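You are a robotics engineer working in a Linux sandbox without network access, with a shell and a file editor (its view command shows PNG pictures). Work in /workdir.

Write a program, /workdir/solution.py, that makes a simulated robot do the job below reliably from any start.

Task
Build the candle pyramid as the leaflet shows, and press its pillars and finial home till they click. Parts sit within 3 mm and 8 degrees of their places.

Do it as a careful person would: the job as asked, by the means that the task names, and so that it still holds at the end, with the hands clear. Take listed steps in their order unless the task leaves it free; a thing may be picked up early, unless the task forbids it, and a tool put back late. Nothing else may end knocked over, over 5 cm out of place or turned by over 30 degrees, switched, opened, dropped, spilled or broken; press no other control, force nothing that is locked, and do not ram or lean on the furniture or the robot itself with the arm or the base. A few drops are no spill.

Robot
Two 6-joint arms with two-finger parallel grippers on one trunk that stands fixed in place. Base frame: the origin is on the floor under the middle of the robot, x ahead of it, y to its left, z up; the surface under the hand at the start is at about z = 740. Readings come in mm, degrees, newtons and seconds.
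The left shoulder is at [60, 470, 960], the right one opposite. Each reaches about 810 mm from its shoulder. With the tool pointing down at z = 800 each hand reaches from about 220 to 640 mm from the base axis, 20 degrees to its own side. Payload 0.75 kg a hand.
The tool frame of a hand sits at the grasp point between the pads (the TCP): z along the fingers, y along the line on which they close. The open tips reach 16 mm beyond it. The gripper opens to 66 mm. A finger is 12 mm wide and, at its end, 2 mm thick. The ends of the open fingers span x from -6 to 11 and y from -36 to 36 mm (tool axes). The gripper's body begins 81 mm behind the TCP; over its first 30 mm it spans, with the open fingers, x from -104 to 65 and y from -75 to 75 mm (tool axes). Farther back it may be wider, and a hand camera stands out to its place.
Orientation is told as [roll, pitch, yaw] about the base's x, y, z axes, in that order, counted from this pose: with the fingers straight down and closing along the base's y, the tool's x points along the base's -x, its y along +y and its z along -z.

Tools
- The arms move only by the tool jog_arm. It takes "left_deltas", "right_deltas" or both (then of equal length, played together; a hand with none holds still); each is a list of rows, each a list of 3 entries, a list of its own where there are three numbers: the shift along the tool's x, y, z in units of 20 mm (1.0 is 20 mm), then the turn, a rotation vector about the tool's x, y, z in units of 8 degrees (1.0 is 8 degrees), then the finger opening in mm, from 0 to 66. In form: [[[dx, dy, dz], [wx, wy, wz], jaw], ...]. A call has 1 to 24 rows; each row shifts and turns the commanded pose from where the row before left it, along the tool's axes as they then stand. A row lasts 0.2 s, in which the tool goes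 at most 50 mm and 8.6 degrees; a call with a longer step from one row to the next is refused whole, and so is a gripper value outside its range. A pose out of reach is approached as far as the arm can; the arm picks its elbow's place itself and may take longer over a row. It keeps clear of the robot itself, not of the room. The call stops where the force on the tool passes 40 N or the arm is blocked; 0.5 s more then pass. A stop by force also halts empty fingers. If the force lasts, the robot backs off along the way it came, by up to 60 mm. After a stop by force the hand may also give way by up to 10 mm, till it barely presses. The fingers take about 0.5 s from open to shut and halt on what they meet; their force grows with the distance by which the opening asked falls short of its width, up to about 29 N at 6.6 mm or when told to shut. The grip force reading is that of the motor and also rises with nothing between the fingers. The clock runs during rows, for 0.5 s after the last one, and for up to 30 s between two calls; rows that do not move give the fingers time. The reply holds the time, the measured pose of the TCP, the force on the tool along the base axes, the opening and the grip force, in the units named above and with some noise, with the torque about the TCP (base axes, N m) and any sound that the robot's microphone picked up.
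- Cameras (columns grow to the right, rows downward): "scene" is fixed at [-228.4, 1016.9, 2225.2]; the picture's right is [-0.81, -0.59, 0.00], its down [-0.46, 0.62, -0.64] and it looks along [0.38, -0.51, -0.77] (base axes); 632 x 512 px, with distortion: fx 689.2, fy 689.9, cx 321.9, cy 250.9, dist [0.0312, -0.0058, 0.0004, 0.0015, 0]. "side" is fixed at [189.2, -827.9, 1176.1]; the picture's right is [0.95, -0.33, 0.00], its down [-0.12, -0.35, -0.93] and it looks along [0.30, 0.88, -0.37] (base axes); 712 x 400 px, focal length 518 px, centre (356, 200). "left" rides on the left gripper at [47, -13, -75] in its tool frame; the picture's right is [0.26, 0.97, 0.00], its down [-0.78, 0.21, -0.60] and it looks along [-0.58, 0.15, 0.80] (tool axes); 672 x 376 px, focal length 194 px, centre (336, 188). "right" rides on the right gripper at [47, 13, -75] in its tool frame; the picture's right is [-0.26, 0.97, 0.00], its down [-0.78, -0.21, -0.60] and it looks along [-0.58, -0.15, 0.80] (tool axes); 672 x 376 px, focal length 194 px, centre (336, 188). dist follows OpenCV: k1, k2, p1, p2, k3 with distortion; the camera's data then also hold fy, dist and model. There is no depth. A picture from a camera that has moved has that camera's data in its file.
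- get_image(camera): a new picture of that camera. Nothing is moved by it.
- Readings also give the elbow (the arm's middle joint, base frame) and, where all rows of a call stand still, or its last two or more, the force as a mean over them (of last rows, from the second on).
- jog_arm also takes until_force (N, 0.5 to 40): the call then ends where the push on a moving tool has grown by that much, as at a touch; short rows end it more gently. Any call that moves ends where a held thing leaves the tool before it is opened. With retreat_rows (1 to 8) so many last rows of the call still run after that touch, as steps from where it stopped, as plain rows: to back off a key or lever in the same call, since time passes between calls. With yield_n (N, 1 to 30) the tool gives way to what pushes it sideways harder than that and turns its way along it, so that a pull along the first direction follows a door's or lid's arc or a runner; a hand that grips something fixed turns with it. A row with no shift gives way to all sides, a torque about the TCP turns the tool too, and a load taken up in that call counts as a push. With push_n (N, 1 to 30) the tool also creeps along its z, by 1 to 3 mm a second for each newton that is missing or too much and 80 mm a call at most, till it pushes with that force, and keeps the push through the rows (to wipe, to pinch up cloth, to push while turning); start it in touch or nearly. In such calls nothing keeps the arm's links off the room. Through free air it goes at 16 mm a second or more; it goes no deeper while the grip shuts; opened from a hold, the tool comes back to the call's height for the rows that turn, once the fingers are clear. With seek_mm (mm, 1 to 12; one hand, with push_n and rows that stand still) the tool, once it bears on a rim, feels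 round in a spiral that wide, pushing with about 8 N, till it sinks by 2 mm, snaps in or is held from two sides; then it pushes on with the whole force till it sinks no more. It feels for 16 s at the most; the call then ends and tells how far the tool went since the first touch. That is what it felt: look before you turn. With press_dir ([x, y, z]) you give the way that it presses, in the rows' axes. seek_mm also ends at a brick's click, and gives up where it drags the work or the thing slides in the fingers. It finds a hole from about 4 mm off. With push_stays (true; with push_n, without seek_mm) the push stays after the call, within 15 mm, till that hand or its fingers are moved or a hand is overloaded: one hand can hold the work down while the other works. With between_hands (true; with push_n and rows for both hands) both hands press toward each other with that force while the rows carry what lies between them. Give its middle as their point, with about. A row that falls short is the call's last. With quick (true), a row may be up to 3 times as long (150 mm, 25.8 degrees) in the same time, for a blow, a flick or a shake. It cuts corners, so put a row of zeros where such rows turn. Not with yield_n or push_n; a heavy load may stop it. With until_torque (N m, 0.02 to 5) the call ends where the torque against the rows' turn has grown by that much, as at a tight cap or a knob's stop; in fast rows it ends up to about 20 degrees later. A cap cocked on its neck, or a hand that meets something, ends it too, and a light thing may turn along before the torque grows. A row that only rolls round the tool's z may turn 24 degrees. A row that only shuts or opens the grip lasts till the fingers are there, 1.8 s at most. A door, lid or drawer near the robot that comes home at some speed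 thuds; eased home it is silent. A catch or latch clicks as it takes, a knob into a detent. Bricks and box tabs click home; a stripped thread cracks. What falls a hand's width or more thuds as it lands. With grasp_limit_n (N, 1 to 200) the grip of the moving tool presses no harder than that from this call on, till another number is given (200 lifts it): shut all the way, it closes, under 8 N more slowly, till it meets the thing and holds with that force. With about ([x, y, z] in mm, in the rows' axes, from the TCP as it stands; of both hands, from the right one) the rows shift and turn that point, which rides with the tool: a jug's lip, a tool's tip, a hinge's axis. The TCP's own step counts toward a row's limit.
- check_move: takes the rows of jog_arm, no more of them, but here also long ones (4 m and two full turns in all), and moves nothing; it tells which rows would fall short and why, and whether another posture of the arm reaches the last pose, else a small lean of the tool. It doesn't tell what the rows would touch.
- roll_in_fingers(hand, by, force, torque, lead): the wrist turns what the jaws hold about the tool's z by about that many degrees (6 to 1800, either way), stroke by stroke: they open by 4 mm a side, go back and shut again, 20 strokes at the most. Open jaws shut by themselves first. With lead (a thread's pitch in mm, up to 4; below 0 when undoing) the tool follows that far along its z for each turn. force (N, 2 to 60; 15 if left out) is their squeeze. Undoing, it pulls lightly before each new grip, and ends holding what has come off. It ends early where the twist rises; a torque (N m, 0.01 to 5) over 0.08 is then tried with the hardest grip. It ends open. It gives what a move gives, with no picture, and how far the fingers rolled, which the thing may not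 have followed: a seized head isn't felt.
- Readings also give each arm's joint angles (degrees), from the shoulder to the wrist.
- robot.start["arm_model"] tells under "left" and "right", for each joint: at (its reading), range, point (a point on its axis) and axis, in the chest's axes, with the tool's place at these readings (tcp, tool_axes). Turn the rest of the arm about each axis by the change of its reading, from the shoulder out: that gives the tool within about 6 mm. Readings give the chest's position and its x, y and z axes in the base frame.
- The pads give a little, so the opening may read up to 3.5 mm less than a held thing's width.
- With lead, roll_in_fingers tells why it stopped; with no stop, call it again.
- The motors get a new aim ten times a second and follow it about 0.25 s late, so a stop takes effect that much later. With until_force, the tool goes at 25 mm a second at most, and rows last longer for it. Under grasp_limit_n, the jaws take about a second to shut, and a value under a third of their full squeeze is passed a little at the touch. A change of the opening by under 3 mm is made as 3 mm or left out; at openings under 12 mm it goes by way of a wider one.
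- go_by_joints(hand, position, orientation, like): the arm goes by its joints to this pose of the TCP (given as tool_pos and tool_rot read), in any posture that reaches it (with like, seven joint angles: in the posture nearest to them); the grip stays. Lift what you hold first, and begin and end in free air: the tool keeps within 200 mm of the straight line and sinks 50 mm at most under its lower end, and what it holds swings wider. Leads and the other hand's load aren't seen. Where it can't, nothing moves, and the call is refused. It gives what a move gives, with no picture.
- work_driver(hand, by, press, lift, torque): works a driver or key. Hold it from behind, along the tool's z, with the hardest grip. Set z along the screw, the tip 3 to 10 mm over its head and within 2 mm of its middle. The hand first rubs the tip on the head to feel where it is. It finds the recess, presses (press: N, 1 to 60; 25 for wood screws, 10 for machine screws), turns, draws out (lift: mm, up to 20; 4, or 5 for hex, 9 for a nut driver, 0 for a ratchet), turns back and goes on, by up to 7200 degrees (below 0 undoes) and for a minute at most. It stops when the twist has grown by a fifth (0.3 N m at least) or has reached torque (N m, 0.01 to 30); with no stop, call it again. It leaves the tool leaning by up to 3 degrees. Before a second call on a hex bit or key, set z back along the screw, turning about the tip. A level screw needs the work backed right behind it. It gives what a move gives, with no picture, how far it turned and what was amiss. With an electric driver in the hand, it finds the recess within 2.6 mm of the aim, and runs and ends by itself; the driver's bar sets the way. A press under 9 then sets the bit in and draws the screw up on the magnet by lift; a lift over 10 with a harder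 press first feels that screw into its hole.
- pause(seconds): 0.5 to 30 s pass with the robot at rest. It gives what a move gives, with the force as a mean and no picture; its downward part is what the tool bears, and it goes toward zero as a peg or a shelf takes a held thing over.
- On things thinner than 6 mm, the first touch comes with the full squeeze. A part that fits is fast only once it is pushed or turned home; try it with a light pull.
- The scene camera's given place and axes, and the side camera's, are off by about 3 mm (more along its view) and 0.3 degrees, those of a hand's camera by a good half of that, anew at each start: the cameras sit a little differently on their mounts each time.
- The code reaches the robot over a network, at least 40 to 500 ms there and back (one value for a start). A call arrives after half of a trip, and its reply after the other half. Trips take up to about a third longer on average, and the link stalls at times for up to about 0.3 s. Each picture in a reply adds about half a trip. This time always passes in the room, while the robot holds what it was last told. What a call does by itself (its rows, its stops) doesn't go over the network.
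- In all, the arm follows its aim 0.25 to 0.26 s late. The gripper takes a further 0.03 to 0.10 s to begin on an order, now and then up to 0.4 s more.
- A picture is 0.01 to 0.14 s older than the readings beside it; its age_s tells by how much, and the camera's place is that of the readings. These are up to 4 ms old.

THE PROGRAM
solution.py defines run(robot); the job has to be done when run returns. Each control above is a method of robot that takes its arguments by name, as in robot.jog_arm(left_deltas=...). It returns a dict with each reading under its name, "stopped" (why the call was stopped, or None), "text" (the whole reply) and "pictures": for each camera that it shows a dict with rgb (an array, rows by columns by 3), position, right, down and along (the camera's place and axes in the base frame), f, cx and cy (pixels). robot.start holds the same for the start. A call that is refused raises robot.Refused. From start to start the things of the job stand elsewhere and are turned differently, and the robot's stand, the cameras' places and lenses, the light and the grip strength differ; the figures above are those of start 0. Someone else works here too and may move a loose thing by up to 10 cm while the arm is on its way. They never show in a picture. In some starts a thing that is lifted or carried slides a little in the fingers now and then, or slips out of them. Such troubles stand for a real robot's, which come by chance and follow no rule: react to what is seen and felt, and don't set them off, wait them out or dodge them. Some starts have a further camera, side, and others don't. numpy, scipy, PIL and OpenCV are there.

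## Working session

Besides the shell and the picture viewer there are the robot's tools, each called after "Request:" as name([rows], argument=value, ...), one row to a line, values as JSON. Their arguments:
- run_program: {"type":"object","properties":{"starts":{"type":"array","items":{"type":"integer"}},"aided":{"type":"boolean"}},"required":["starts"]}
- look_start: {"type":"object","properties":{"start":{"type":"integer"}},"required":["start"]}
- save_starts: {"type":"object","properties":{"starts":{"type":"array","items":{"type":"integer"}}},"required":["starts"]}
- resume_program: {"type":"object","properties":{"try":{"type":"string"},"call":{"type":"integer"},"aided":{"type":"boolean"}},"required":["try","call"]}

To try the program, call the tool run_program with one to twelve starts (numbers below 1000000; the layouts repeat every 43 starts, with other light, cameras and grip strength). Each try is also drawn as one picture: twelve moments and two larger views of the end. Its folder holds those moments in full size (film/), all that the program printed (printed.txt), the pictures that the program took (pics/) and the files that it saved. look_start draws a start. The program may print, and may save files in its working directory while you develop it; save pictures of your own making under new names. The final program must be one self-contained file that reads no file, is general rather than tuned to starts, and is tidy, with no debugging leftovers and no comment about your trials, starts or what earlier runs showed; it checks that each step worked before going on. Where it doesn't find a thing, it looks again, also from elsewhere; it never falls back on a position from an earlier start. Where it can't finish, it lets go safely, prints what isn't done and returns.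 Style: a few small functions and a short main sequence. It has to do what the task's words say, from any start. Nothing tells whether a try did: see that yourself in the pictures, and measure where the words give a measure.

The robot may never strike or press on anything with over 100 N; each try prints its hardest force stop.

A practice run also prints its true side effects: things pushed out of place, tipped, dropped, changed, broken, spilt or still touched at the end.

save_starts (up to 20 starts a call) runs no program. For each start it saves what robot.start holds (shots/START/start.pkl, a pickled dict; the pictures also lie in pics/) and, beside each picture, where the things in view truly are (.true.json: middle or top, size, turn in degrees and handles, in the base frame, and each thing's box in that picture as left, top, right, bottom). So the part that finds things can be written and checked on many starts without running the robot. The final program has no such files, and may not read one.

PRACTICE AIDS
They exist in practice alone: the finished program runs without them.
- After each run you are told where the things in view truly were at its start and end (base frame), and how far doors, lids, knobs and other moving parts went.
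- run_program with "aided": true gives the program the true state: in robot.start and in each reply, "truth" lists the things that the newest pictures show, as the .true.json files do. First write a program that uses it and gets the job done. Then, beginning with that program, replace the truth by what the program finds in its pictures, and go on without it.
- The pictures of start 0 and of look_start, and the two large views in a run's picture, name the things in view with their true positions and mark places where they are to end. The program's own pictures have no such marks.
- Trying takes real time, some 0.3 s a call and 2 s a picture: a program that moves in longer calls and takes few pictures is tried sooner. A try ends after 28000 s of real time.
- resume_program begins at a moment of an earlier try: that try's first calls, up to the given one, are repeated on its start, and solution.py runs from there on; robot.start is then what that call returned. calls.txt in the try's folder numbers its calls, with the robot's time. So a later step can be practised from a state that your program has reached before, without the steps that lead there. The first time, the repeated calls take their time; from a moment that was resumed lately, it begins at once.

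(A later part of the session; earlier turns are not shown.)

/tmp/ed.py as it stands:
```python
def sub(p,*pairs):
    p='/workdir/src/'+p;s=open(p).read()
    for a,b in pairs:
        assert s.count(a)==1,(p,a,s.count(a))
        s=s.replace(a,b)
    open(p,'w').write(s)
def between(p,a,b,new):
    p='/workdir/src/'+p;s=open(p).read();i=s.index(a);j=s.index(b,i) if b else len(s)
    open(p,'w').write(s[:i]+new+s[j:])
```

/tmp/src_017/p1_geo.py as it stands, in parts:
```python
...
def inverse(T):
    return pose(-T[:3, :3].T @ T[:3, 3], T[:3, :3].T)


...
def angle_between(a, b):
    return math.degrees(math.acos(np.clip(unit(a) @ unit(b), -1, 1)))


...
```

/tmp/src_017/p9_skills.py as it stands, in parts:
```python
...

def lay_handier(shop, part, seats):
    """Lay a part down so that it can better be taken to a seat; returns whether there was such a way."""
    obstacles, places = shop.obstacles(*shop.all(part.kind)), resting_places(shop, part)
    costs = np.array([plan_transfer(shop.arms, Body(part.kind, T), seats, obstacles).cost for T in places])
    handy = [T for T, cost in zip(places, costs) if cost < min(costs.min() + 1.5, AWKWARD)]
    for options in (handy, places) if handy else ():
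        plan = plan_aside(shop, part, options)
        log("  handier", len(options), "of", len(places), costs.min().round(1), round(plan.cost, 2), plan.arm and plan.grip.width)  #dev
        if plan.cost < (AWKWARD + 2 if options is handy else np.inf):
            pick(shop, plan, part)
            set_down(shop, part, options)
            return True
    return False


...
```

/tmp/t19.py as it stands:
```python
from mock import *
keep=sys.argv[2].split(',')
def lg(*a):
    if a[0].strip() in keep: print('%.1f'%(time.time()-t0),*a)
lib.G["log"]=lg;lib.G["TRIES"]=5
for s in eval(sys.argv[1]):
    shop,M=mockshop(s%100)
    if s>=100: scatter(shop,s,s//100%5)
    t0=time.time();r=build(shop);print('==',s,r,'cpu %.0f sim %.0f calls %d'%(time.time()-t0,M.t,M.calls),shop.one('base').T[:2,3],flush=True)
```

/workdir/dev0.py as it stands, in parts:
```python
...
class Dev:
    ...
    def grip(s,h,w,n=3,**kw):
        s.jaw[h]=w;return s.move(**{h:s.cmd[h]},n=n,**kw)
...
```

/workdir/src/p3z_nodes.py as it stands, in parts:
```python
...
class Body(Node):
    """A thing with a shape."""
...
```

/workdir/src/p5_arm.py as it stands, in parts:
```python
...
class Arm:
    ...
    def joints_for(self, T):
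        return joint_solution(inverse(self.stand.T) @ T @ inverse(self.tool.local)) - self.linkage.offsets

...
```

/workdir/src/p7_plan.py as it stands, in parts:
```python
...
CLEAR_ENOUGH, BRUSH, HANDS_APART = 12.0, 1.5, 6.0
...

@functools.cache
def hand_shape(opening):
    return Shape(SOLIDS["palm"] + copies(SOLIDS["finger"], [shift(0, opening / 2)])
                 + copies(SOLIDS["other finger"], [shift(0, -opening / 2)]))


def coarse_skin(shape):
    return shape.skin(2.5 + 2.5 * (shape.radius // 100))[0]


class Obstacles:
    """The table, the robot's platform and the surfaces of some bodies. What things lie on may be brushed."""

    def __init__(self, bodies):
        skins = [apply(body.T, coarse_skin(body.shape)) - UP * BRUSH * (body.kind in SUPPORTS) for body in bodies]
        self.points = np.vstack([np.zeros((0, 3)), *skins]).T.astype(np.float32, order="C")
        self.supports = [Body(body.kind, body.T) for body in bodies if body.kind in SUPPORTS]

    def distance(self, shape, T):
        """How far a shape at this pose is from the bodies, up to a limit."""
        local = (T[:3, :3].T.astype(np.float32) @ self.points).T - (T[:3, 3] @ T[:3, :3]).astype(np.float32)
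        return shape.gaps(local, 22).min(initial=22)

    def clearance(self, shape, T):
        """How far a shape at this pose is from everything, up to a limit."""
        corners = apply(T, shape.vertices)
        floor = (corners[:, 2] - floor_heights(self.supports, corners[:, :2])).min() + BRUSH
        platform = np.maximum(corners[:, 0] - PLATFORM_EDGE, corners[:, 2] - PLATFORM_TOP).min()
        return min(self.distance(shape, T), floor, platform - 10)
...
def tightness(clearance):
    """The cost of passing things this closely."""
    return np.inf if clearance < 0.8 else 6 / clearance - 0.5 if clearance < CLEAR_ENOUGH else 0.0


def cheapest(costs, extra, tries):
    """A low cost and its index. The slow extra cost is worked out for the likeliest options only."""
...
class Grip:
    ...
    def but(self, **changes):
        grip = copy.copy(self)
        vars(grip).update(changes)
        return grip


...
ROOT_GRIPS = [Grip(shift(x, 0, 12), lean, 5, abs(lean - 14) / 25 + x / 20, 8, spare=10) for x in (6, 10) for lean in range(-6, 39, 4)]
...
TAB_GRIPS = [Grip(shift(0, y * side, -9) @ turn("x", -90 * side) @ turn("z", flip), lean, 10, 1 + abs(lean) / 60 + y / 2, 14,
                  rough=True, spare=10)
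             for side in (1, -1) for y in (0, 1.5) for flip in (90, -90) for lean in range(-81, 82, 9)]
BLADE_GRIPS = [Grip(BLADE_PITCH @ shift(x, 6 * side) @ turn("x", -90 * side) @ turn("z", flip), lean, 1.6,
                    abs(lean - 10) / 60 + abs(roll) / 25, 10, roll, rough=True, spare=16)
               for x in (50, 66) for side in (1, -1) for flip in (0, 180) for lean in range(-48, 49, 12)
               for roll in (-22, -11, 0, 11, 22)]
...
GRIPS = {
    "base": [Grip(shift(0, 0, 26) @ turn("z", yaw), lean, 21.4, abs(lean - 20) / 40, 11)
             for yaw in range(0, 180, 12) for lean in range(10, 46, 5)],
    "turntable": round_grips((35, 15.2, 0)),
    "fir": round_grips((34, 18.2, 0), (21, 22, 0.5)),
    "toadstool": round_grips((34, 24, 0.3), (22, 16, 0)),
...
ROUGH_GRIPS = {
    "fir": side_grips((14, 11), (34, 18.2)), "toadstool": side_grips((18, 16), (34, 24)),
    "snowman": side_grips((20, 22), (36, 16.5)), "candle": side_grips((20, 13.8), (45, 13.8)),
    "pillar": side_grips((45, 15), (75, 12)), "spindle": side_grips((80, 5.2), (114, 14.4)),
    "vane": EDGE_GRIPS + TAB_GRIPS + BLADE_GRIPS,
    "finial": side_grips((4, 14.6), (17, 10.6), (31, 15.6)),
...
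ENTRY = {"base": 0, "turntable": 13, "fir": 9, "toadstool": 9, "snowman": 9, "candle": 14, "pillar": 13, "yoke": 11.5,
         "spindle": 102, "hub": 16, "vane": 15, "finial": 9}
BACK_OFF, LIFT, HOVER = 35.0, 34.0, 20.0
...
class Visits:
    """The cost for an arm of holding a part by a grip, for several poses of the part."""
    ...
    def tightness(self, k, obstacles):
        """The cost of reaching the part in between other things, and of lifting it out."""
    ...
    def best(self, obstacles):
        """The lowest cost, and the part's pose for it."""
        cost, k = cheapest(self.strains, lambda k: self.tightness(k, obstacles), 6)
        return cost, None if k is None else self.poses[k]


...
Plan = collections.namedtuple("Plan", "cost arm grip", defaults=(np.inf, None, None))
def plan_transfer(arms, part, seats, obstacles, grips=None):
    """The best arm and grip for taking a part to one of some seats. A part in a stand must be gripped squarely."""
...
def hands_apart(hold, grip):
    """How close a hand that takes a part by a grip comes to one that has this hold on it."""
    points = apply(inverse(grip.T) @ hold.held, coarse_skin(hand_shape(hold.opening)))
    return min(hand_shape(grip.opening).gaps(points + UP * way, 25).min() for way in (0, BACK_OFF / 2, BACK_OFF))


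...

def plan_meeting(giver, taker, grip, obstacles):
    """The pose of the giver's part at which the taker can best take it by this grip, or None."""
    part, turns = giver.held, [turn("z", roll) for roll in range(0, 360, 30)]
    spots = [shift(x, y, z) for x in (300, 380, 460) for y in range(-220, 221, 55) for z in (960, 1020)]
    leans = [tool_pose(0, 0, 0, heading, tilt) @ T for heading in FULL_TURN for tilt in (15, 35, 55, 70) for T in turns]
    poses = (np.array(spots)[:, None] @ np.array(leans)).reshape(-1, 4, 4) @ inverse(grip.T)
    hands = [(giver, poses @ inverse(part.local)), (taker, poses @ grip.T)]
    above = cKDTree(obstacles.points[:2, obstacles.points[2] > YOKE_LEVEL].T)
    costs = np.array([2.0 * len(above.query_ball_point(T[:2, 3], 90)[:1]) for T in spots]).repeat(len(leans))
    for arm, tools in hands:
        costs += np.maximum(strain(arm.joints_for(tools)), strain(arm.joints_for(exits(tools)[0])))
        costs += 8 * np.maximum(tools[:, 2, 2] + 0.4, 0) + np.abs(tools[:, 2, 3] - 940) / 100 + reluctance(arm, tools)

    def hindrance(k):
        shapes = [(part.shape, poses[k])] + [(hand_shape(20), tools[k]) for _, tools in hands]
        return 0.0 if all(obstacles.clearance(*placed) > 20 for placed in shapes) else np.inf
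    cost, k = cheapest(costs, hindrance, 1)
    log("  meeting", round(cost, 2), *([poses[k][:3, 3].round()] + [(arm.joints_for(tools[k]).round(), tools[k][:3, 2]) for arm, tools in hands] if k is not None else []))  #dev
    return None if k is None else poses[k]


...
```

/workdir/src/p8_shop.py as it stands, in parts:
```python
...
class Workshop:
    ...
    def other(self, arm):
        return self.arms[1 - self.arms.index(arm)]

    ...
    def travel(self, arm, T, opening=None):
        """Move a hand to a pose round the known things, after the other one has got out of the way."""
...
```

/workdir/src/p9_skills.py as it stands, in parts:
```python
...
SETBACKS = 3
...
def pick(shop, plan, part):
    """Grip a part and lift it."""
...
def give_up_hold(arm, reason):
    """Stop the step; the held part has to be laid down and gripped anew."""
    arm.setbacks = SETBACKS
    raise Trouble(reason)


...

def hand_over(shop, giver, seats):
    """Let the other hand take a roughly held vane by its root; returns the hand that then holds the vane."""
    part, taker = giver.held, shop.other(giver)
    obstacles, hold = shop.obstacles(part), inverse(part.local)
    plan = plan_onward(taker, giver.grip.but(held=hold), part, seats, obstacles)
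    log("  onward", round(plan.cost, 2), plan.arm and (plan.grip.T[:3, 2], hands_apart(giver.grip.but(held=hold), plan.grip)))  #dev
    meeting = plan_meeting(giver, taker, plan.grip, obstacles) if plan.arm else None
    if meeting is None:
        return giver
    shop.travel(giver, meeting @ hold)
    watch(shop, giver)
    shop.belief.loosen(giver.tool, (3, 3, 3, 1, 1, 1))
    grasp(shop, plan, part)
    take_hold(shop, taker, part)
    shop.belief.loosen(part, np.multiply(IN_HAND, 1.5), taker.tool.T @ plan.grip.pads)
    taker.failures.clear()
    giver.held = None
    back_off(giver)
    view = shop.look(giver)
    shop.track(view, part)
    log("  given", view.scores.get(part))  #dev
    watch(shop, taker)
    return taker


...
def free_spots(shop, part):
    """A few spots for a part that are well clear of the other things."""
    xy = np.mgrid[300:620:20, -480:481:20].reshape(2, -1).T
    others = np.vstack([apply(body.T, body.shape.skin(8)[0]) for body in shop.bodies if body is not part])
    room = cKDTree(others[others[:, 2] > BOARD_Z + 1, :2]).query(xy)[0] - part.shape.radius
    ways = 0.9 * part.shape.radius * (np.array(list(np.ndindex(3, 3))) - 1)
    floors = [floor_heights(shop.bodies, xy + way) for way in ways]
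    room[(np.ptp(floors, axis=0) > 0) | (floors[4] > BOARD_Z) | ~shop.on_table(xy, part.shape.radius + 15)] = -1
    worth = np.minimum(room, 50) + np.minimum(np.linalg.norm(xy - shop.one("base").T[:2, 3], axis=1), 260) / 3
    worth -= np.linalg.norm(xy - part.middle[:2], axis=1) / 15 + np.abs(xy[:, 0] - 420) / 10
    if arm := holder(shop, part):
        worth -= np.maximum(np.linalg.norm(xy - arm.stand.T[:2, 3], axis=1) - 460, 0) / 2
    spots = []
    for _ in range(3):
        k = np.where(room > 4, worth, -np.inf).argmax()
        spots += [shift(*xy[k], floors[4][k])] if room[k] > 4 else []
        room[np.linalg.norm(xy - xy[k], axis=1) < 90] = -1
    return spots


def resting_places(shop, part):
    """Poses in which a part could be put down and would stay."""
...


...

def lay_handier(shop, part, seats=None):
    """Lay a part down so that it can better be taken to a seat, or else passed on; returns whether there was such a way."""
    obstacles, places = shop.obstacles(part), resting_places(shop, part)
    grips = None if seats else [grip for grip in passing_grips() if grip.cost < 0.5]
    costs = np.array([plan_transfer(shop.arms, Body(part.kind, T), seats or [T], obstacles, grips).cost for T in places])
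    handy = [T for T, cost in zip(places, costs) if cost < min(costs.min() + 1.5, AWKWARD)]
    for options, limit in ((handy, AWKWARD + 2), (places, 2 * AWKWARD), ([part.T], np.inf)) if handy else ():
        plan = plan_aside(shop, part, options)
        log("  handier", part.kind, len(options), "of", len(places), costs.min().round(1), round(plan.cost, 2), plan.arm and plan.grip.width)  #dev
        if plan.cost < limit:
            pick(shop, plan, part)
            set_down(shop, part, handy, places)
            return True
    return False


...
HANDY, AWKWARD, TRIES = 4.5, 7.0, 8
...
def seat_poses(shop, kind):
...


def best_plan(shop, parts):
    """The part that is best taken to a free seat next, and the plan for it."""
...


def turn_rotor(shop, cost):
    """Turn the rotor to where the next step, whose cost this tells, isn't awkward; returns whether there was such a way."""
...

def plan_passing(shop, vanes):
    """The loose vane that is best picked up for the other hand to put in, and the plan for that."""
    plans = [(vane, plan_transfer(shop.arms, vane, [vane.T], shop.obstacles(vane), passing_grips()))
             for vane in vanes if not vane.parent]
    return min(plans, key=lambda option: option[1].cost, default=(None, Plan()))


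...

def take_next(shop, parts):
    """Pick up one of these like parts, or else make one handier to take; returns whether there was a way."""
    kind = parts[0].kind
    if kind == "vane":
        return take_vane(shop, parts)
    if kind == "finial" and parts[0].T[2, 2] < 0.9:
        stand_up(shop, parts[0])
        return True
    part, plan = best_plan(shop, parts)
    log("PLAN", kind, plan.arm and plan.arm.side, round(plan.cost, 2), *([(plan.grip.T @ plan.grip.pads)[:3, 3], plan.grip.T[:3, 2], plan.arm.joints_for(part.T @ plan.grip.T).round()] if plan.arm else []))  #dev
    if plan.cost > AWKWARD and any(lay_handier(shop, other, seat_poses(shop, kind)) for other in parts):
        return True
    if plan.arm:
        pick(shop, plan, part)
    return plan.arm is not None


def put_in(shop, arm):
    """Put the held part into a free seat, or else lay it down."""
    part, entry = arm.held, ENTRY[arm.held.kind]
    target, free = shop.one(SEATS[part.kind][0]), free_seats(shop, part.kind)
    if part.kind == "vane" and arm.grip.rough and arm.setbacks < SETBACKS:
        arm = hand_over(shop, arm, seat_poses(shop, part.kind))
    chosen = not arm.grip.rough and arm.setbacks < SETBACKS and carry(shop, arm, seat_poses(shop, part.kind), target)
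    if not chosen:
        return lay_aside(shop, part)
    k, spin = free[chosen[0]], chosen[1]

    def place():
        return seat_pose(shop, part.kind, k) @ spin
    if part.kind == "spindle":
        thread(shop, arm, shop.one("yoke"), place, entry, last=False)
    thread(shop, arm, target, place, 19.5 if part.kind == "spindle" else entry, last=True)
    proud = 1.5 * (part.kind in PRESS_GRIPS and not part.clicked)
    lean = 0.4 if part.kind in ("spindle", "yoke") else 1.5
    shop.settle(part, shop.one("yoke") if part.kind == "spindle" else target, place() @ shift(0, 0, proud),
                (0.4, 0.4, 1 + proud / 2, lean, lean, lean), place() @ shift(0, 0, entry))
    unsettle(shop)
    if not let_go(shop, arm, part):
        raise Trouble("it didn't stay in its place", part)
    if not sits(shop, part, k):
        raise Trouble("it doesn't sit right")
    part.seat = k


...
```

```bash
cd /tmp; export OMP_NUM_THREADS=1 OPENBLAS_NUM_THREADS=1; cat > e2.py <<'E'
from ed import *
between('p7_plan.py','@functools.cache\ndef passing_grips','def plan_meeting','''@functools.cache
def passing_grips():
    """The rough grips on a vane that leave its root free for the other hand."""
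    return [grip for grip in TAB_GRIPS + BLADE_GRIPS if all(hands_apart(grip, other) > HANDS_APART for other in ROOT_GRIPS[::5])]


def crowding(hold, grip):
    """The cost of taking a part by a grip from the other hand's hold."""
    return tightness(hands_apart(hold, grip) - HANDS_APART / 2) if hold else 0.0


def plan_onward(arm, part, seats, obstacles, hold=None):
    """The best grip for an arm to bring a vane to one of some seats, if it gets the vane from the other hand."""
    visits = [Visits(arm, grip, part, np.array(seats), ENTRY["vane"] + HOVER) for grip in ROOT_GRIPS]
    cost, k = cheapest([v.grip.cost + v.strains.min() for v in visits],
                       lambda k: visits[k].best(obstacles)[0] - visits[k].strains.min() + crowding(hold, ROOT_GRIPS[k]), 8)
    return Plan() if k is None else Plan(cost, arm, ROOT_GRIPS[k])


def plan_relay(arm, hold):
    """The best grip for an arm to take a vane from the other hand's hold, only to pass it back."""
    grips = [grip for grip in passing_grips() if grip.square]
    costs = [grip.cost + max(angle_between(grip.T[:3, 2], hold.held[:3, 2]) - 95, 0) / 10 for grip in grips]
    cost, k = cheapest(costs, lambda k: 2 * crowding(hold, grips[k]), 30)
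    return Plan() if k is None else Plan(cost, arm, grips[k])


''')
between('p9_skills.py','def hand_over','    shop.travel(giver, meeting @ hold)','''def hand_over(shop, giver, seats):
    """Let the other hand take a roughly held vane, by its root if it can then put it in; returns that hand."""
    part, taker = giver.held, shop.other(giver)
    obstacles, hold = shop.obstacles(part), giver.grip.but(held=inverse(part.local))
    plan = plan_onward(taker, part, seats, obstacles, hold)
    if plan.cost > AWKWARD:
        plan = plan_relay(taker, hold)
    log("  onward", taker.side, round(plan.cost, 2), plan.arm and (plan.grip.width, (plan.grip.T @ plan.grip.pads)[:3, 3], plan.grip.T[:3, 2], hands_apart(hold, plan.grip)))  #dev
    meeting = plan_meeting(giver, taker, plan.grip, obstacles) if plan.arm else None
    if meeting is None:
        give_up_hold(giver, "the hands can't meet")
''')
sub('p9_skills.py',("shop.travel(giver, meeting @ hold)","shop.travel(giver, meeting @ hold.held)"),
('''    if part.kind == "vane" and arm.grip.rough and arm.setbacks < SETBACKS:
        arm = hand_over(shop, arm, seat_poses(shop, part.kind))
''','''    for _ in range(3):
        if part.kind == "vane" and arm.grip.rough and arm.setbacks < SETBACKS:
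            arm = hand_over(shop, arm, seat_poses(shop, part.kind))
'''),
('''def lay_handier(shop, part, seats=None):
    """Lay a part down so that it can better be taken to a seat, or else passed on; returns whether there was such a way."""
    obstacles, places = shop.obstacles(part), resting_places(shop, part)
    grips = None if seats else [grip for grip in passing_grips() if grip.cost < 0.5]
    costs = np.array([plan_transfer(shop.arms, Body(part.kind, T), seats or [T], obstacles, grips).cost for T in places])
''','''def lay_handier(shop, part, seats):
    """Lay a part down so that it can better be taken to one of some seats; returns whether there was such a way."""
    obstacles, places = shop.obstacles(part), resting_places(shop, part)
    costs = np.array([plan_transfer(shop.arms, Body(part.kind, T), seats, obstacles).cost for T in places])
'''))
between('p9_skills.py','def plan_passing','def take_next','''def plan_passing(shop, vanes, grips):
    """The vane that is best picked up by one of these grips, for the other hand to take, and the plan for that."""
    plans = [(vane, plan_transfer(shop.arms, vane, [vane.T], shop.obstacles(vane), grips)) for vane in vanes]
    vane, plan = min(plans, key=lambda option: option[1].cost, default=(None, Plan()))
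    log("PASS", len(grips), round(plan.cost, 2), plan.arm and (plan.arm.side, plan.grip.width, (plan.grip.T @ plan.grip.pads)[:3, 3], (vane.T @ plan.grip.T)[:3, 2], plan.grip.play))  #dev
    return vane, plan


def take_vane(shop, vanes):
    """Pick up one of these vanes, or else turn the rotor for that; returns whether there was a way.

    Vanes that are easily passed on go first, while there is a choice of slots for the other hand.
    """
    def onward(arms=shop.arms):
        return min(plan_onward(arm, vanes[0], seat_poses(shop, "vane"), shop.obstacles(*vanes)).cost for arm in arms)
    standing = [vane for vane in vanes if vane.parent]
    passed, passing = plan_passing(shop, [vane for vane in vanes if vane not in standing], passing_grips())
    if passing.cost < HANDY and onward([shop.other(passing.arm)]) < HANDY:
        vane, plan = passed, passing
    else:
        vane, plan = best_plan(shop, vanes)
        log("PLAN vane", plan.arm and plan.arm.side, round(plan.cost, 2), *([(plan.grip.T @ plan.grip.pads)[:3, 3], plan.grip.T[:3, 2], plan.arm.joints_for(vane.T @ plan.grip.T).round()] if plan.arm else []))  #dev
    if plan.cost > AWKWARD:
        if standing and turn_rotor(shop, lambda: best_plan(shop, standing)[1].cost):
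            return True
        if onward() > AWKWARD and turn_rotor(shop, onward):
            return True
        vane, plan = plan_passing(shop, vanes, [grip.but(rough=True) for grip in GRIPS["vane"] + ROUGH_GRIPS["vane"]])
        if passing.cost < plan.cost + 1:
            vane, plan = passed, passing
    if plan.arm:
        pick(shop, plan, vane)
    return plan.arm is not None


''')
E
python3 e2.py
(python3 t19.py "[1,2,22,35,33,19,18]" "TROUBLE,rotor,handier,stand up,PASS,aside,onward,PLAN vane,meeting" > m1.txt 2>&1 &  python3 t19.py "[3,4,5,6,7,9,10,11,12]" "TROUBLE,rotor,handier,stand up,PASS,aside,onward,PLAN vane,meeting" > m2.txt 2>&1; wait); grep -v "finial\|stand up\|247 inf\|234 inf" m1.txt | cut -c1-200; grep == m2.txt
```

```text
11.3 PASS 234 13.22 ('left', 10, array([-0.,  0., -9.]), array([ 0.31, -0.6 , -0.73]), 3)
12.0 PLAN vane left 3.12 [10.  0. 12.] [ 0.44 -0.   -0.9 ] [ -2.  50.  68. -33.  66.  99.]
12.5 PASS 234 13.22 ('left', 10, array([-0.,  0., -9.]), array([ 0.31, -0.6 , -0.73]), 3)
13.0 PLAN vane left 4.52 [10.  0. 12.] [-0.1  -0.   -0.99] [-19.  29. 105.   4.  50.  63.]
13.6 PASS 234 13.22 ('left', 10, array([-0.,  0., -9.]), array([ 0.31, -0.6 , -0.73]), 3)
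14.0 PLAN vane left 4.83 [10.  0. 12.] [-0.1  -0.   -0.99] [-17.  36.  93.   4.  56.  66.]
14.5 PASS 234 13.22 ('left', 10, array([-0.,  0., -9.]), array([ 0.31, -0.6 , -0.73]), 3)
14.8 PLAN vane None inf
15.4   rotor 60 3.768750660558279
15.7 PASS 234 13.22 ('left', 10, array([-0.,  0., -9.]), array([ 0.31, -0.6 , -0.73]), 3)
15.9 PLAN vane left 4.84 [10.  0. 12.] [-0.1  -0.   -0.99] [-15.  43.  79.   3.  63.  69.]
16.5 PASS 234 13.22 ('left', 10, array([-0.,  0., -9.]), array([ 0.31, -0.6 , -0.73]), 3)
16.5 PLAN vane None inf
20.1 PASS 1586 2.78 ('left', 19, array([15. ,  0. ,  9.4]), array([-0.04, -0.33, -0.94]), 3)
20.3   onward right 0.58 (1.6, array([66.  , -4.65,  7.21]), array([-0.59,  0.63,  0.51]), 13.45035410367079)
20.5   meeting 0.79 [302. 233. 943.] (array([ -32.,   10.,  102.,  -25.,   86., -112.]), array([-0.4 , -0.19, -0.9 ])) (array([ 70.,  47.,  43.,  -7.,  56., -18.]), array([ 0.29,  0.5 , -0.82]))
20.7   onward left 1.75 (10, array([ 0.,  0., -9.]), array([-0.  , -0.71,  0.71]), 25.0)
20.9   meeting 0.81 [291. 212. 940.] (array([57., 43., 61., 68., 56., 18.]), array([-0.4 ,  0.79, -0.46])) (array([-29., -10., 129., -44.,  53.,  23.]), array([-0.  , -0.57, -0.82]))
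21.0   onward right 4.36 (5, array([10.,  0., 12.]), array([ 0.24,  0.  , -0.97]), 9.368108990101225)
21.3   meeting 1.52 [ 277. -220.  954.] (array([-86.,  55.,  45.,  62.,  54.,  92.]), array([ 0.75, -0.51, -0.43])) (array([ 16.,  20., 110.,  57.,  98., -49.]), array([-0.66,  0.66, -0.34]))
22.3 PLAN vane None inf
23.6 PASS 1586 2.98 ('left', 5, array([ 6.,  0., 12.]), array([ 0.01, -0.24, -0.97]), 1.0)
23.8   onward right 1.49 (1.6, array([66.  , -4.65,  7.21]), array([0.74, 0.52, 0.42]), 14.615767929819004)
24.0   meeting 1.76 [ 254. -218. 1002.] (array([-66.,  40.,  66., -78.,  31., -59.]), array([-0.09, -0.93, -0.36])) (array([ 31., -14., 132.,  38.,  41.,  52.]), array([ 0.15,  0.55, -0.82]))
24.4   onward left 15.38 (10, array([ 0.,  0., -9.]), array([ 0.  , -0.81,  0.59]), 3.8395655886486963)
24.6   meeting 0.75 [289. 156. 946.] (array([ 77.,  49.,  52., -28.,  37., -43.]), array([ 0.42,  0.61, -0.67])) (array([-30.,  23.,  95., -49.,  98., -22.]), array([-0.71, -0.41, -0.57]))
24.9   onward right 2.89 (5, array([10.,  0., 12.]), array([-0.1 ,  0.  , -0.99]), 9.917205723156203)
25.0   meeting 1.33 [ 277. -215.  953.] (array([-80.,  46.,  56.,  43.,  39., -57.]), array([ 0.54, -0.63, -0.56])) (array([ 16.,  20., 110.,  57.,  98., -49.]), array([-0.66,  0.66, -0.34]))
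== 1 None cpu 39 sim 829 calls 379 [413.93 -23.95]
10.3 PLAN vane left 2.18 [ 6.  0. 12.] [ 0.17 -0.   -0.98] [  4.  45.  74. -14.  59. 100.]
11.6 PLAN vane left 2.46 [ 6.  0. 12.] [ 0.1  -0.   -0.99] [  3.  37.  90. -10.  51.  97.]
12.6 PLAN vane left 2.63 [ 6.  0. 12.] [ 0.1  -0.   -0.99] [  3.  30. 103. -11.  45.  99.]
13.6 PLAN vane left 3.05 [10.  0. 12.] [ 0.03 -0.   -1.  ] [  0.  24. 115.  -5.  39.  93.]
14.1 PLAN vane left 3.15 [10.  0. 12.] [ 0.03 -0.   -1.  ] [ -0.  18. 126.  -6.  33.  93.]
14.5 PLAN vane None inf
15.1   rotor 30 2.676651063659315
15.3 PLAN vane None inf
16.4 PASS 1586 8.9 ('left', 10, array([-0. , -1.5, -9. ]), array([ 0.36,  0.06, -0.93]), 3)
16.5   onward right 0.21 (1.6, array([66.  , -4.65,  7.21]), array([-0.21,  0.76,  0.62]), 13.19874890322238)
16.6   meeting 0.86 [ 260. -132.  920.] (array([-63.,  36.,  75., -50.,  39., 110.]), array([-0.19, -0.72, -0.67])) (array([ 58.,  -8., 126., -26.,  35., -64.]), array([ 0.5 ,  0.29, -0.82]))
17.2   onward left 3.54 (5, array([10.,  0., 12.]), array([ 0.03,  0.  , -1.  ]), 25.0)
17.3   meeting 1.61 [280. 217. 947.] (array([ 79.,  47.,  50., -54.,  52., -34.]), array([ 0.75,  0.44, -0.49])) (array([-17.,  20., 111., -58.,  95.,  80.]), array([-0.66, -0.66, -0.34]))
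== 2 None cpu 23 sim 702 calls 331 [401.94  53.94]
9.3 PASS 234 4.5 ('left', 1.6, array([66.  , -4.65,  7.21]), array([ 0.32, -0.42, -0.85]), 3)
9.4   onward right 2.53 (5, array([10.,  0., 12.]), array([ 0.62,  0.  , -0.79]), 25.0)
9.6   meeting 2.1 [321. 214. 956.] (array([ -4.,  18., 116., -58.,  98.,  84.]), array([-0.56, -0.76, -0.33])) (array([ 80.,  53.,  50., -76.,  35.,  -3.]), array([ 0.66,  0.66, -0.34]))
10.8 PLAN vane left 3.25 [10. -0. 12.] [ 0.44  0.   -0.9 ] [  4.  41.  87. -34.  59. 111.]
12.0 PLAN vane left 5.19 [ 9.5  0.8 13.8] [ 0.    0.71 -0.71] [-4. 55. 56.  2. 71.  2.]
12.7 PLAN vane left 5.54 [10. -0. 12.] [-0.1   0.   -0.99] [-12.  27. 110.   5.  45.  71.]
13.5 PLAN vane None inf
14.0   rotor -30 3.6392882901119243
14.4 PLAN vane left 5.11 [10. -0. 12.] [-0.1   0.   -0.99] [-11.  33.  98.   5.  51.  74.]
14.8 PLAN vane None inf
15.8   rotor 120 3.739209356079675
16.1 PLAN vane None inf
17.0   rotor 60 6.270711753507543
17.2 PLAN vane None inf
19.4 PASS 1586 5.48 ('left', 29, array([ 9.5,  0.8, 13.8]), array([ 0.45,  0.  , -0.89]), 1.5)
19.7   onward right 0.73 (1.6, array([66.  , -4.65,  7.21]), array([-0.21,  0.76,  0.62]), 18.723514496849546)
20.0   meeting 0.59 [266. 218. 940.] (array([-22.,  11., 111., -44.,  86., -41.]), array([-0.55, -0.48, -0.68])) (array([ 77.,  42.,  63., -51.,  37., -24.]), array([ 0.58,  0.58, -0.57]))
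20.2   onward left 4.48 (5, array([10.,  0., 12.]), array([-0.1 ,  0.  , -0.99]), 25.0)
20.5   meeting 1.69 [280. 160. 947.] (array([ 78.,  34.,  72., -61.,  43., -38.]), array([ 0.69,  0.48, -0.54])) (array([-24.,  23., 105., -65.,  94.,  73.]), array([-0.66, -0.66, -0.34]))
== 22 None cpu 25 sim 758 calls 356 [467.89  24.1 ]
9.8 PLAN vane left 2.18 [ 6.  0. 12.] [ 0.1  -0.   -0.99] [  6.  38.  89.  -6.  53. 101.]
12.1 PLAN vane left 2.39 [ 6.  0. 12.] [ 0.17 -0.   -0.98] [  9.  31. 102. -12.  48. 108.]
14.0 PLAN vane left 4.79 [ 9.5  0.8 13.8] [ 0.    0.63 -0.78] [-16.  25. 122.  -3.  52.  -4.]
15.4 PLAN vane left 5.57 [10.  0. 12.] [ 0.24 -0.   -0.97] [ 24.  28. 133. -46.  52.  74.]
16.3 PLAN vane left 7.87 [10.  0. 12.] [-0.1  -0.   -0.99] [ -8.  32. 114.  43.  53. 125.]
18.6 PASS 1586 1.46 ('left', 19, array([15. ,  0. ,  9.4]), array([ 0.24, -0.79, -0.57]), 3)
18.9   onward right 1.01 (1.6, array([66.  , -4.65,  7.21]), array([-0.74,  0.52,  0.42]), 11.746239756705453)
19.1   meeting 0.79 [318. -53. 920.] (array([ -56.,   46.,   46.,  -23.,   78., -122.]), array([-0.24, -0.35, -0.9 ])) (array([ 65.,   1., 116., -33.,  37.,  -2.]), array([ 0.5 ,  0.29, -0.82]))
19.5   onward left 2.7 (5, array([10.,  0., 12.]), array([ 0.17,  0.  , -0.98]), 25.0)
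19.7   meeting 1.57 [289. 220. 939.] (array([ 83.,  42.,  66., -77.,  42., -28.]), array([ 0.74,  0.57, -0.37])) (array([-21.,  13., 110., -47.,  87., 100.]), array([-0.58, -0.58, -0.57]))
20.5 PLAN vane None inf
21.7 PASS 1586 4.06 ('left', 19, array([15. ,  0. ,  9.4]), array([-0.11,  0.08, -0.99]), 3)
21.9   onward right 0.23 (1.6, array([66.  , -4.65,  7.21]), array([-0.41,  0.71,  0.58]), 16.82229302264301)
22.1   meeting 0.52 [ 283. -109.  926.] (array([-58.,  49.,  44., -36.,  70.,  27.]), array([-0.32, -0.55, -0.77])) (array([ 61.,  -7., 126., -31.,  34., -36.]), array([ 0.5 ,  0.29, -0.82]))
22.7   onward left 4.41 (5, array([10.,  0., 12.]), array([ 0.1 ,  0.  , -0.99]), 25.0)
22.9   meeting 1.58 [280. 218. 947.] (array([ 78.,  41.,  60., -53.,  39., -38.]), array([ 0.64,  0.56, -0.53])) (array([-18.,  20., 110., -56.,  95.,  77.]), array([-0.66, -0.66, -0.34]))
== 35 None cpu 27 sim 728 calls 342 [354.02  78.  ]
13.4 PLAN vane left 2.27 [ 6.  0. 12.] [ 0.24 -0.   -0.97] [ -2.  48.  69. -22.  64.  94.]
15.1 PLAN vane left 2.73 [ 6.  0. 12.] [-0.1  -0.   -0.99] [-15.  21. 120.   2.  41.  67.]
16.6 PLAN vane left 2.93 [ 6.  0. 12.] [-0.1  -0.   -0.99] [-13.  27. 109.   2.  46.  70.]
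17.6 PLAN vane left 4.7 [10.  0. 12.] [ 0.17 -0.   -0.98] [ -4.  40.  85. -19.  56.  91.]
18.3 PASS 234 4.43 ('left', 1.6, array([66.  , -4.65,  7.21]), array([ 0.5 ,  0.3 , -0.81]), 3)
18.4 PLAN vane left 4.99 [10.  0. 12.] [ 0.17 -0.   -0.98] [ -5.  33.  99. -20.  49.  93.]
19.2 PASS 234 4.43 ('left', 1.6, array([66.  , -4.65,  7.21]), array([ 0.5 ,  0.3 , -0.81]), 3)
19.2 PLAN vane None inf
20.0   rotor 30 3.0311305856436963
20.4 PASS 234 4.43 ('left', 1.6, array([66.  , -4.65,  7.21]), array([ 0.5 ,  0.3 , -0.81]), 3)
20.5 PLAN vane None inf
22.3 PASS 1586 4.43 ('left', 1.6, array([66.  , -4.65,  7.21]), array([ 0.5 ,  0.3 , -0.81]), 3)
22.6   onward right 1.75 (10, array([ 0.,  0., -9.]), array([-0.  , -0.71,  0.71]), 25.0)
22.9   meeting 0.6 [300. 231. 940.] (array([-14.,  27.,  91., -48.,  96.,   7.]), array([-0.59, -0.53, -0.61])) (array([ 66.,  51.,  43.,  34.,  37., -47.]), array([ 0.  ,  0.82, -0.57]))
23.3   onward left 4.17 (5, array([10.,  0., 12.]), array([-0.1 ,  0.  , -0.99]), 8.99423643982004)
23.6   meeting 1.25 [ 323. -225.  953.] (array([ 12.,  21., 107.,  52.,  94.,  42.]), array([-0.59,  0.69, -0.42])) (array([-77.,  52.,  52.,  68.,  34.,   5.]), array([ 0.66, -0.66, -0.34]))
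== 33 None cpu 29 sim 704 calls 331 [407.93  23.95]
14.2 PLAN vane left 3.35 [10.  0. 12.] [ 0.56  0.   -0.83] [ -2.  55.  61. -40.  64. 100.]
15.4 PLAN vane left 5.66 [ 9.5  0.8 13.8] [ 0.    0.71 -0.71] [-34.  60.  55.  -3.  32.  16.]
16.1 PLAN vane None inf
17.2   rotor -30 3.5333261268973306
17.8 PLAN vane left 3.86 [10.  0. 12.] [ 0.62  0.   -0.79] [ -1.  47.  80. -49.  57. 110.]
18.5 PLAN vane None inf
27.1 PASS 1586 1.66 ('left', 5, array([ 6.,  0., 12.]), array([ 0.02, -0.17, -0.98]), 1.0)
27.5   onward right 1.88 (1.6, array([66.  , -4.65,  7.21]), array([0.74, 0.52, 0.42]), 14.159038178653145)
27.8   meeting 1.56 [ 255. -243.  996.] (array([ -71.,   47.,   43.,  -14.,   39., -124.]), array([ 0.12, -0.78, -0.61])) (array([ 18.,  -7., 137.,  75.,  56.,   7.]), array([-0.  ,  0.82, -0.57]))
28.3   onward left 13.63 (10, array([ 0.,  0., -9.]), array([ 0.  , -0.81,  0.59]), 3.956626599717712)
28.6   meeting 0.62 [289. 156. 946.] (array([ 76.,  50.,  50., -24.,  38., -38.]), array([ 0.42,  0.61, -0.67])) (array([-29.,  23.,  95., -47.,  96., -19.]), array([-0.71, -0.41, -0.57]))
29.0   onward right 3.21 (5, array([10.,  0., 12.]), array([ 0.17,  0.  , -0.98]), 9.637686939152209)
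29.3   meeting 1.46 [ 282. -204.  961.] (array([-63.,  42.,  61., -58.,  35.,  33.]), array([-0.1 , -0.86, -0.51])) (array([ 12.,   7., 131.,  79.,  78., -12.]), array([-0.24,  0.91, -0.34]))
30.2 PLAN vane None inf
33.5 PASS 1586 1.66 ('left', 5, array([ 6.,  0., 12.]), array([ 0.02, -0.17, -0.98]), 1.0)
33.7   onward right 1.89 (1.6, array([66.  , -4.65,  7.21]), array([0.74, 0.52, 0.42]), 14.11723194045466)
33.9   meeting 1.56 [ 255. -243.  996.] (array([ -71.,   47.,   43.,  -14.,   39., -124.]), array([ 0.12, -0.78, -0.61])) (array([ 18.,  -7., 137.,  75.,  56.,   7.]), array([-0.  ,  0.82, -0.57]))
34.2   onward left 13.79 (10, array([ 0.,  0., -9.]), array([ 0.  , -0.81,  0.59]), 3.944363208935467)
34.4   meeting 0.62 [289. 156. 946.] (array([ 76.,  50.,  50., -24.,  38., -38.]), array([ 0.42,  0.61, -0.67])) (array([-29.,  23.,  95., -47.,  96., -19.]), array([-0.71, -0.41, -0.57]))
34.7   onward right 2.88 (5, array([10.,  0., 12.]), array([-0.03,  0.  , -1.  ]), 9.97731931101116)
34.9   meeting 1.34 [ 277. -216.  953.] (array([-80.,  47.,  52.,  45.,  40., -58.]), array([ 0.57, -0.6 , -0.56])) (array([ 16.,  20., 110.,  61.,  98., -43.]), array([-0.66,  0.66, -0.34]))
35.8 PLAN vane None inf
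37.1 PASS 1586 0.57 ('left', 1.6, array([50.  ,  4.65, 14.79]), array([-0.73, -0.3 , -0.62]), 3)
37.2   onward right 1.82 (10, array([ 0.,  0., -9.]), array([-0.  , -0.81,  0.59]), 12.797459579543315)
37.4   meeting 0.65 [ 295. -201.  950.] (array([-77.,  47.,  48.,  11.,  43.,  83.]), array([ 0.29, -0.61, -0.73])) (array([ 28.,  -9., 128.,  45.,  51.,  70.]), array([ 0.  ,  0.57, -0.82]))
37.8   onward left 0.98 (1.6, array([66.  , -4.65,  7.21]), array([-0.21,  0.76,  0.62]), 25.0)
37.9   meeting 0.97 [323. 175. 928.] (array([ 75.,  44.,  61., -47.,  36.,  30.]), array([ 0.6 ,  0.56, -0.56])) (array([ -21.,   15.,  108.,  -64.,   67., -124.]), array([-0.21, -0.79, -0.57]))
38.3   onward right 2.51 (5, array([10.,  0., 12.]), array([-0.1 ,  0.  , -0.99]), 25.0)
38.4   meeting 1.4 [323. 164. 953.] (array([-19.,  11., 115., -55.,  88.,  48.]), array([-0.57, -0.64, -0.51])) (array([ 81.,  46.,  62., -76.,  49.,  12.]), array([ 0.81,  0.47, -0.34]))
== 19 None cpu 42 sim 885 calls 395 [407.97 -41.97]
11.1 PASS 234 7.58 ('left', 1.6, array([50.  , -4.65,  7.21]), array([ 0.41,  0.58, -0.7 ]), 3)
12.1 PLAN vane left 2.98 [ 6. -0. 12.] [ 0.37 -0.   -0.93] [ -4.  48.  72. -26.  60. 101.]
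13.0 PASS 234 7.58 ('left', 1.6, array([50.  , -4.65,  7.21]), array([ 0.41,  0.58, -0.7 ]), 3)
13.5 PLAN vane left 3.28 [ 6. -0. 12.] [-0.1   0.   -0.99] [-21.  28. 107.   7.  47.  67.]
14.4 PASS 234 7.58 ('left', 1.6, array([50.  , -4.65,  7.21]), array([ 0.41,  0.58, -0.7 ]), 3)
14.8 PLAN vane left 4.38 [10. -0. 12.] [-0.1   0.   -0.99] [-19.  35.  95.   7.  53.  69.]
15.6 PASS 234 7.58 ('left', 1.6, array([50.  , -4.65,  7.21]), array([ 0.41,  0.58, -0.7 ]), 3)
15.8 PLAN vane left 6.9 [ 9.5  0.8 13.8] [-0.    0.54 -0.84] [-11.  62.  42.  -8.  67.  -2.]
16.2 PASS 234 7.58 ('left', 1.6, array([50.  , -4.65,  7.21]), array([ 0.41,  0.58, -0.7 ]), 3)
16.3 PLAN vane None inf
16.6   rotor -30 3.504188602840026
17.0 PASS 234 7.58 ('left', 1.6, array([50.  , -4.65,  7.21]), array([ 0.41,  0.58, -0.7 ]), 3)
17.1 PLAN vane left 4.28 [10. -0. 12.] [-0.1   0.   -0.99] [-17.  42.  81.   6.  60.  72.]
17.6 PASS 234 7.58 ('left', 1.6, array([50.  , -4.65,  7.21]), array([ 0.41,  0.58, -0.7 ]), 3)
17.7 PLAN vane None inf
18.8 PASS 1586 11.4 ('left', 10, array([ 0.,  0., -9.]), array([-0.16, -0.15, -0.98]), 3)
21.0   onward right 6.97 (5, array([10.,  0., 12.]), array([ 0.31,  0.  , -0.95]), 25.0)
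21.2   meeting 1.97 [318. 159. 947.] (array([ -19.,   17.,  105.,  -53.,   94., -134.]), array([-0.61, -0.63, -0.48])) (array([ 81.,  46.,  62., -77.,  49.,  36.]), array([ 0.81,  0.47, -0.34]))
== 18 None cpu 49 sim 748 calls 350 [407.91 -11.86]
== 3 None cpu 24 sim 693 calls 325 [359.99  29.98]
== 4 None cpu 18 sim 682 calls 325 [360.01  83.99]
== 5 None cpu 34 sim 682 calls 326 [408.08  24.07]
== 6 None cpu 41 sim 769 calls 362 [413.91 -17.89]
== 7 vane 6 cpu 33 sim 619 calls 303 [360.01  59.99]
== 9 None cpu 49 sim 754 calls 357 [408.02  24.  ]
== 10 None cpu 26 sim 734 calls 343 [414.06  71.98]
== 11 vane 6 cpu 25 sim 635 calls 311 [408.03  48.  ]
== 12 None cpu 30 sim 697 calls 327 [353.98  29.97]
```

```bash
cd /tmp; export OMP_NUM_THREADS=1 OPENBLAS_NUM_THREADS=1; grep -B8 "== 7 \|== 11 " m2.txt | cut -c1-200; cat > e3.py <<'E'
from ed import *
between('p9_skills.py','def take_vane','def take_next','''def take_vane(shop, vanes):
    """Pick up one of these vanes, or else turn the rotor for that; returns whether there was a way.

    Vanes that are easily passed on go first, while there is a choice of slots for the other hand.
    """
    def onward(arm):
        return plan_onward(arm, vanes[0], seat_poses(shop, "vane"), shop.obstacles(*vanes)).cost
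    passed, passing = plan_passing(shop, [vane for vane in vanes if not vane.parent], passing_grips())
    if passing.cost < HANDY and onward(shop.other(passing.arm)) < HANDY:
        vane, plan = passed, passing
    else:
        vane, plan = best_plan(shop, vanes)
        log("PLAN vane", plan.arm and plan.arm.side, round(plan.cost, 2), *([(plan.grip.T @ plan.grip.pads)[:3, 3], plan.grip.T[:3, 2], plan.arm.joints_for(vane.T @ plan.grip.T).round()] if plan.arm else []))  #dev
    if plan.cost > AWKWARD:
        if turn_rotor(shop, lambda: best_plan(shop, vanes)[1].cost):
            return True
        vane, plan = plan_passing(shop, vanes, [grip.but(rough=True) for grip in GRIPS["vane"] + ROUGH_GRIPS["vane"]])
        takers = [plan.arm] if plan.arm else []
        if passing.cost < plan.cost + 1:
            vane, plan, takers = passed, passing, [shop.other(passing.arm), passing.arm]
        for taker in takers:
            if onward(taker) < AWKWARD:
                break
            if turn_rotor(shop, functools.partial(onward, taker)):
                return True
    if plan.arm:
        pick(shop, plan, vane)
    return plan.arm is not None


''')
E
python3 e3.py
```

```text
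29.9 PASS 1586 1.75 ('left', 19, array([15. ,  0. ,  9.4]), array([ 0.01,  0.01, -1.  ]), 3)
30.2   onward right inf None
30.2 TROUBLE vane 6 the hands can't meet
31.0 PASS 234 inf None
31.0 PLAN vane None inf
32.6 PASS 1586 1.78 ('left', 19, array([15. ,  0. ,  9.4]), array([ 0.01,  0.01, -1.  ]), 3)
32.8   onward right inf None
32.8 TROUBLE vane 6 the hands can't meet
== 7 vane 6 cpu 33 sim 619 calls 303 [360.01  59.99]
--
23.6 PASS 1586 1.79 ('left', 19, array([15. ,  0. ,  9.4]), array([ 0.01,  0.01, -1.  ]), 3)
23.7   onward right inf None
23.7 TROUBLE vane 6 the hands can't meet
24.2 PASS 234 inf None
24.2 PLAN vane None inf
25.3 PASS 1586 1.79 ('left', 19, array([15. ,  0. ,  9.4]), array([ 0.01,  0.01, -1.  ]), 3)
25.4   onward right inf None
25.4 TROUBLE vane 6 the hands can't meet
== 11 vane 6 cpu 25 sim 635 calls 311 [408.03  48.  ]
```

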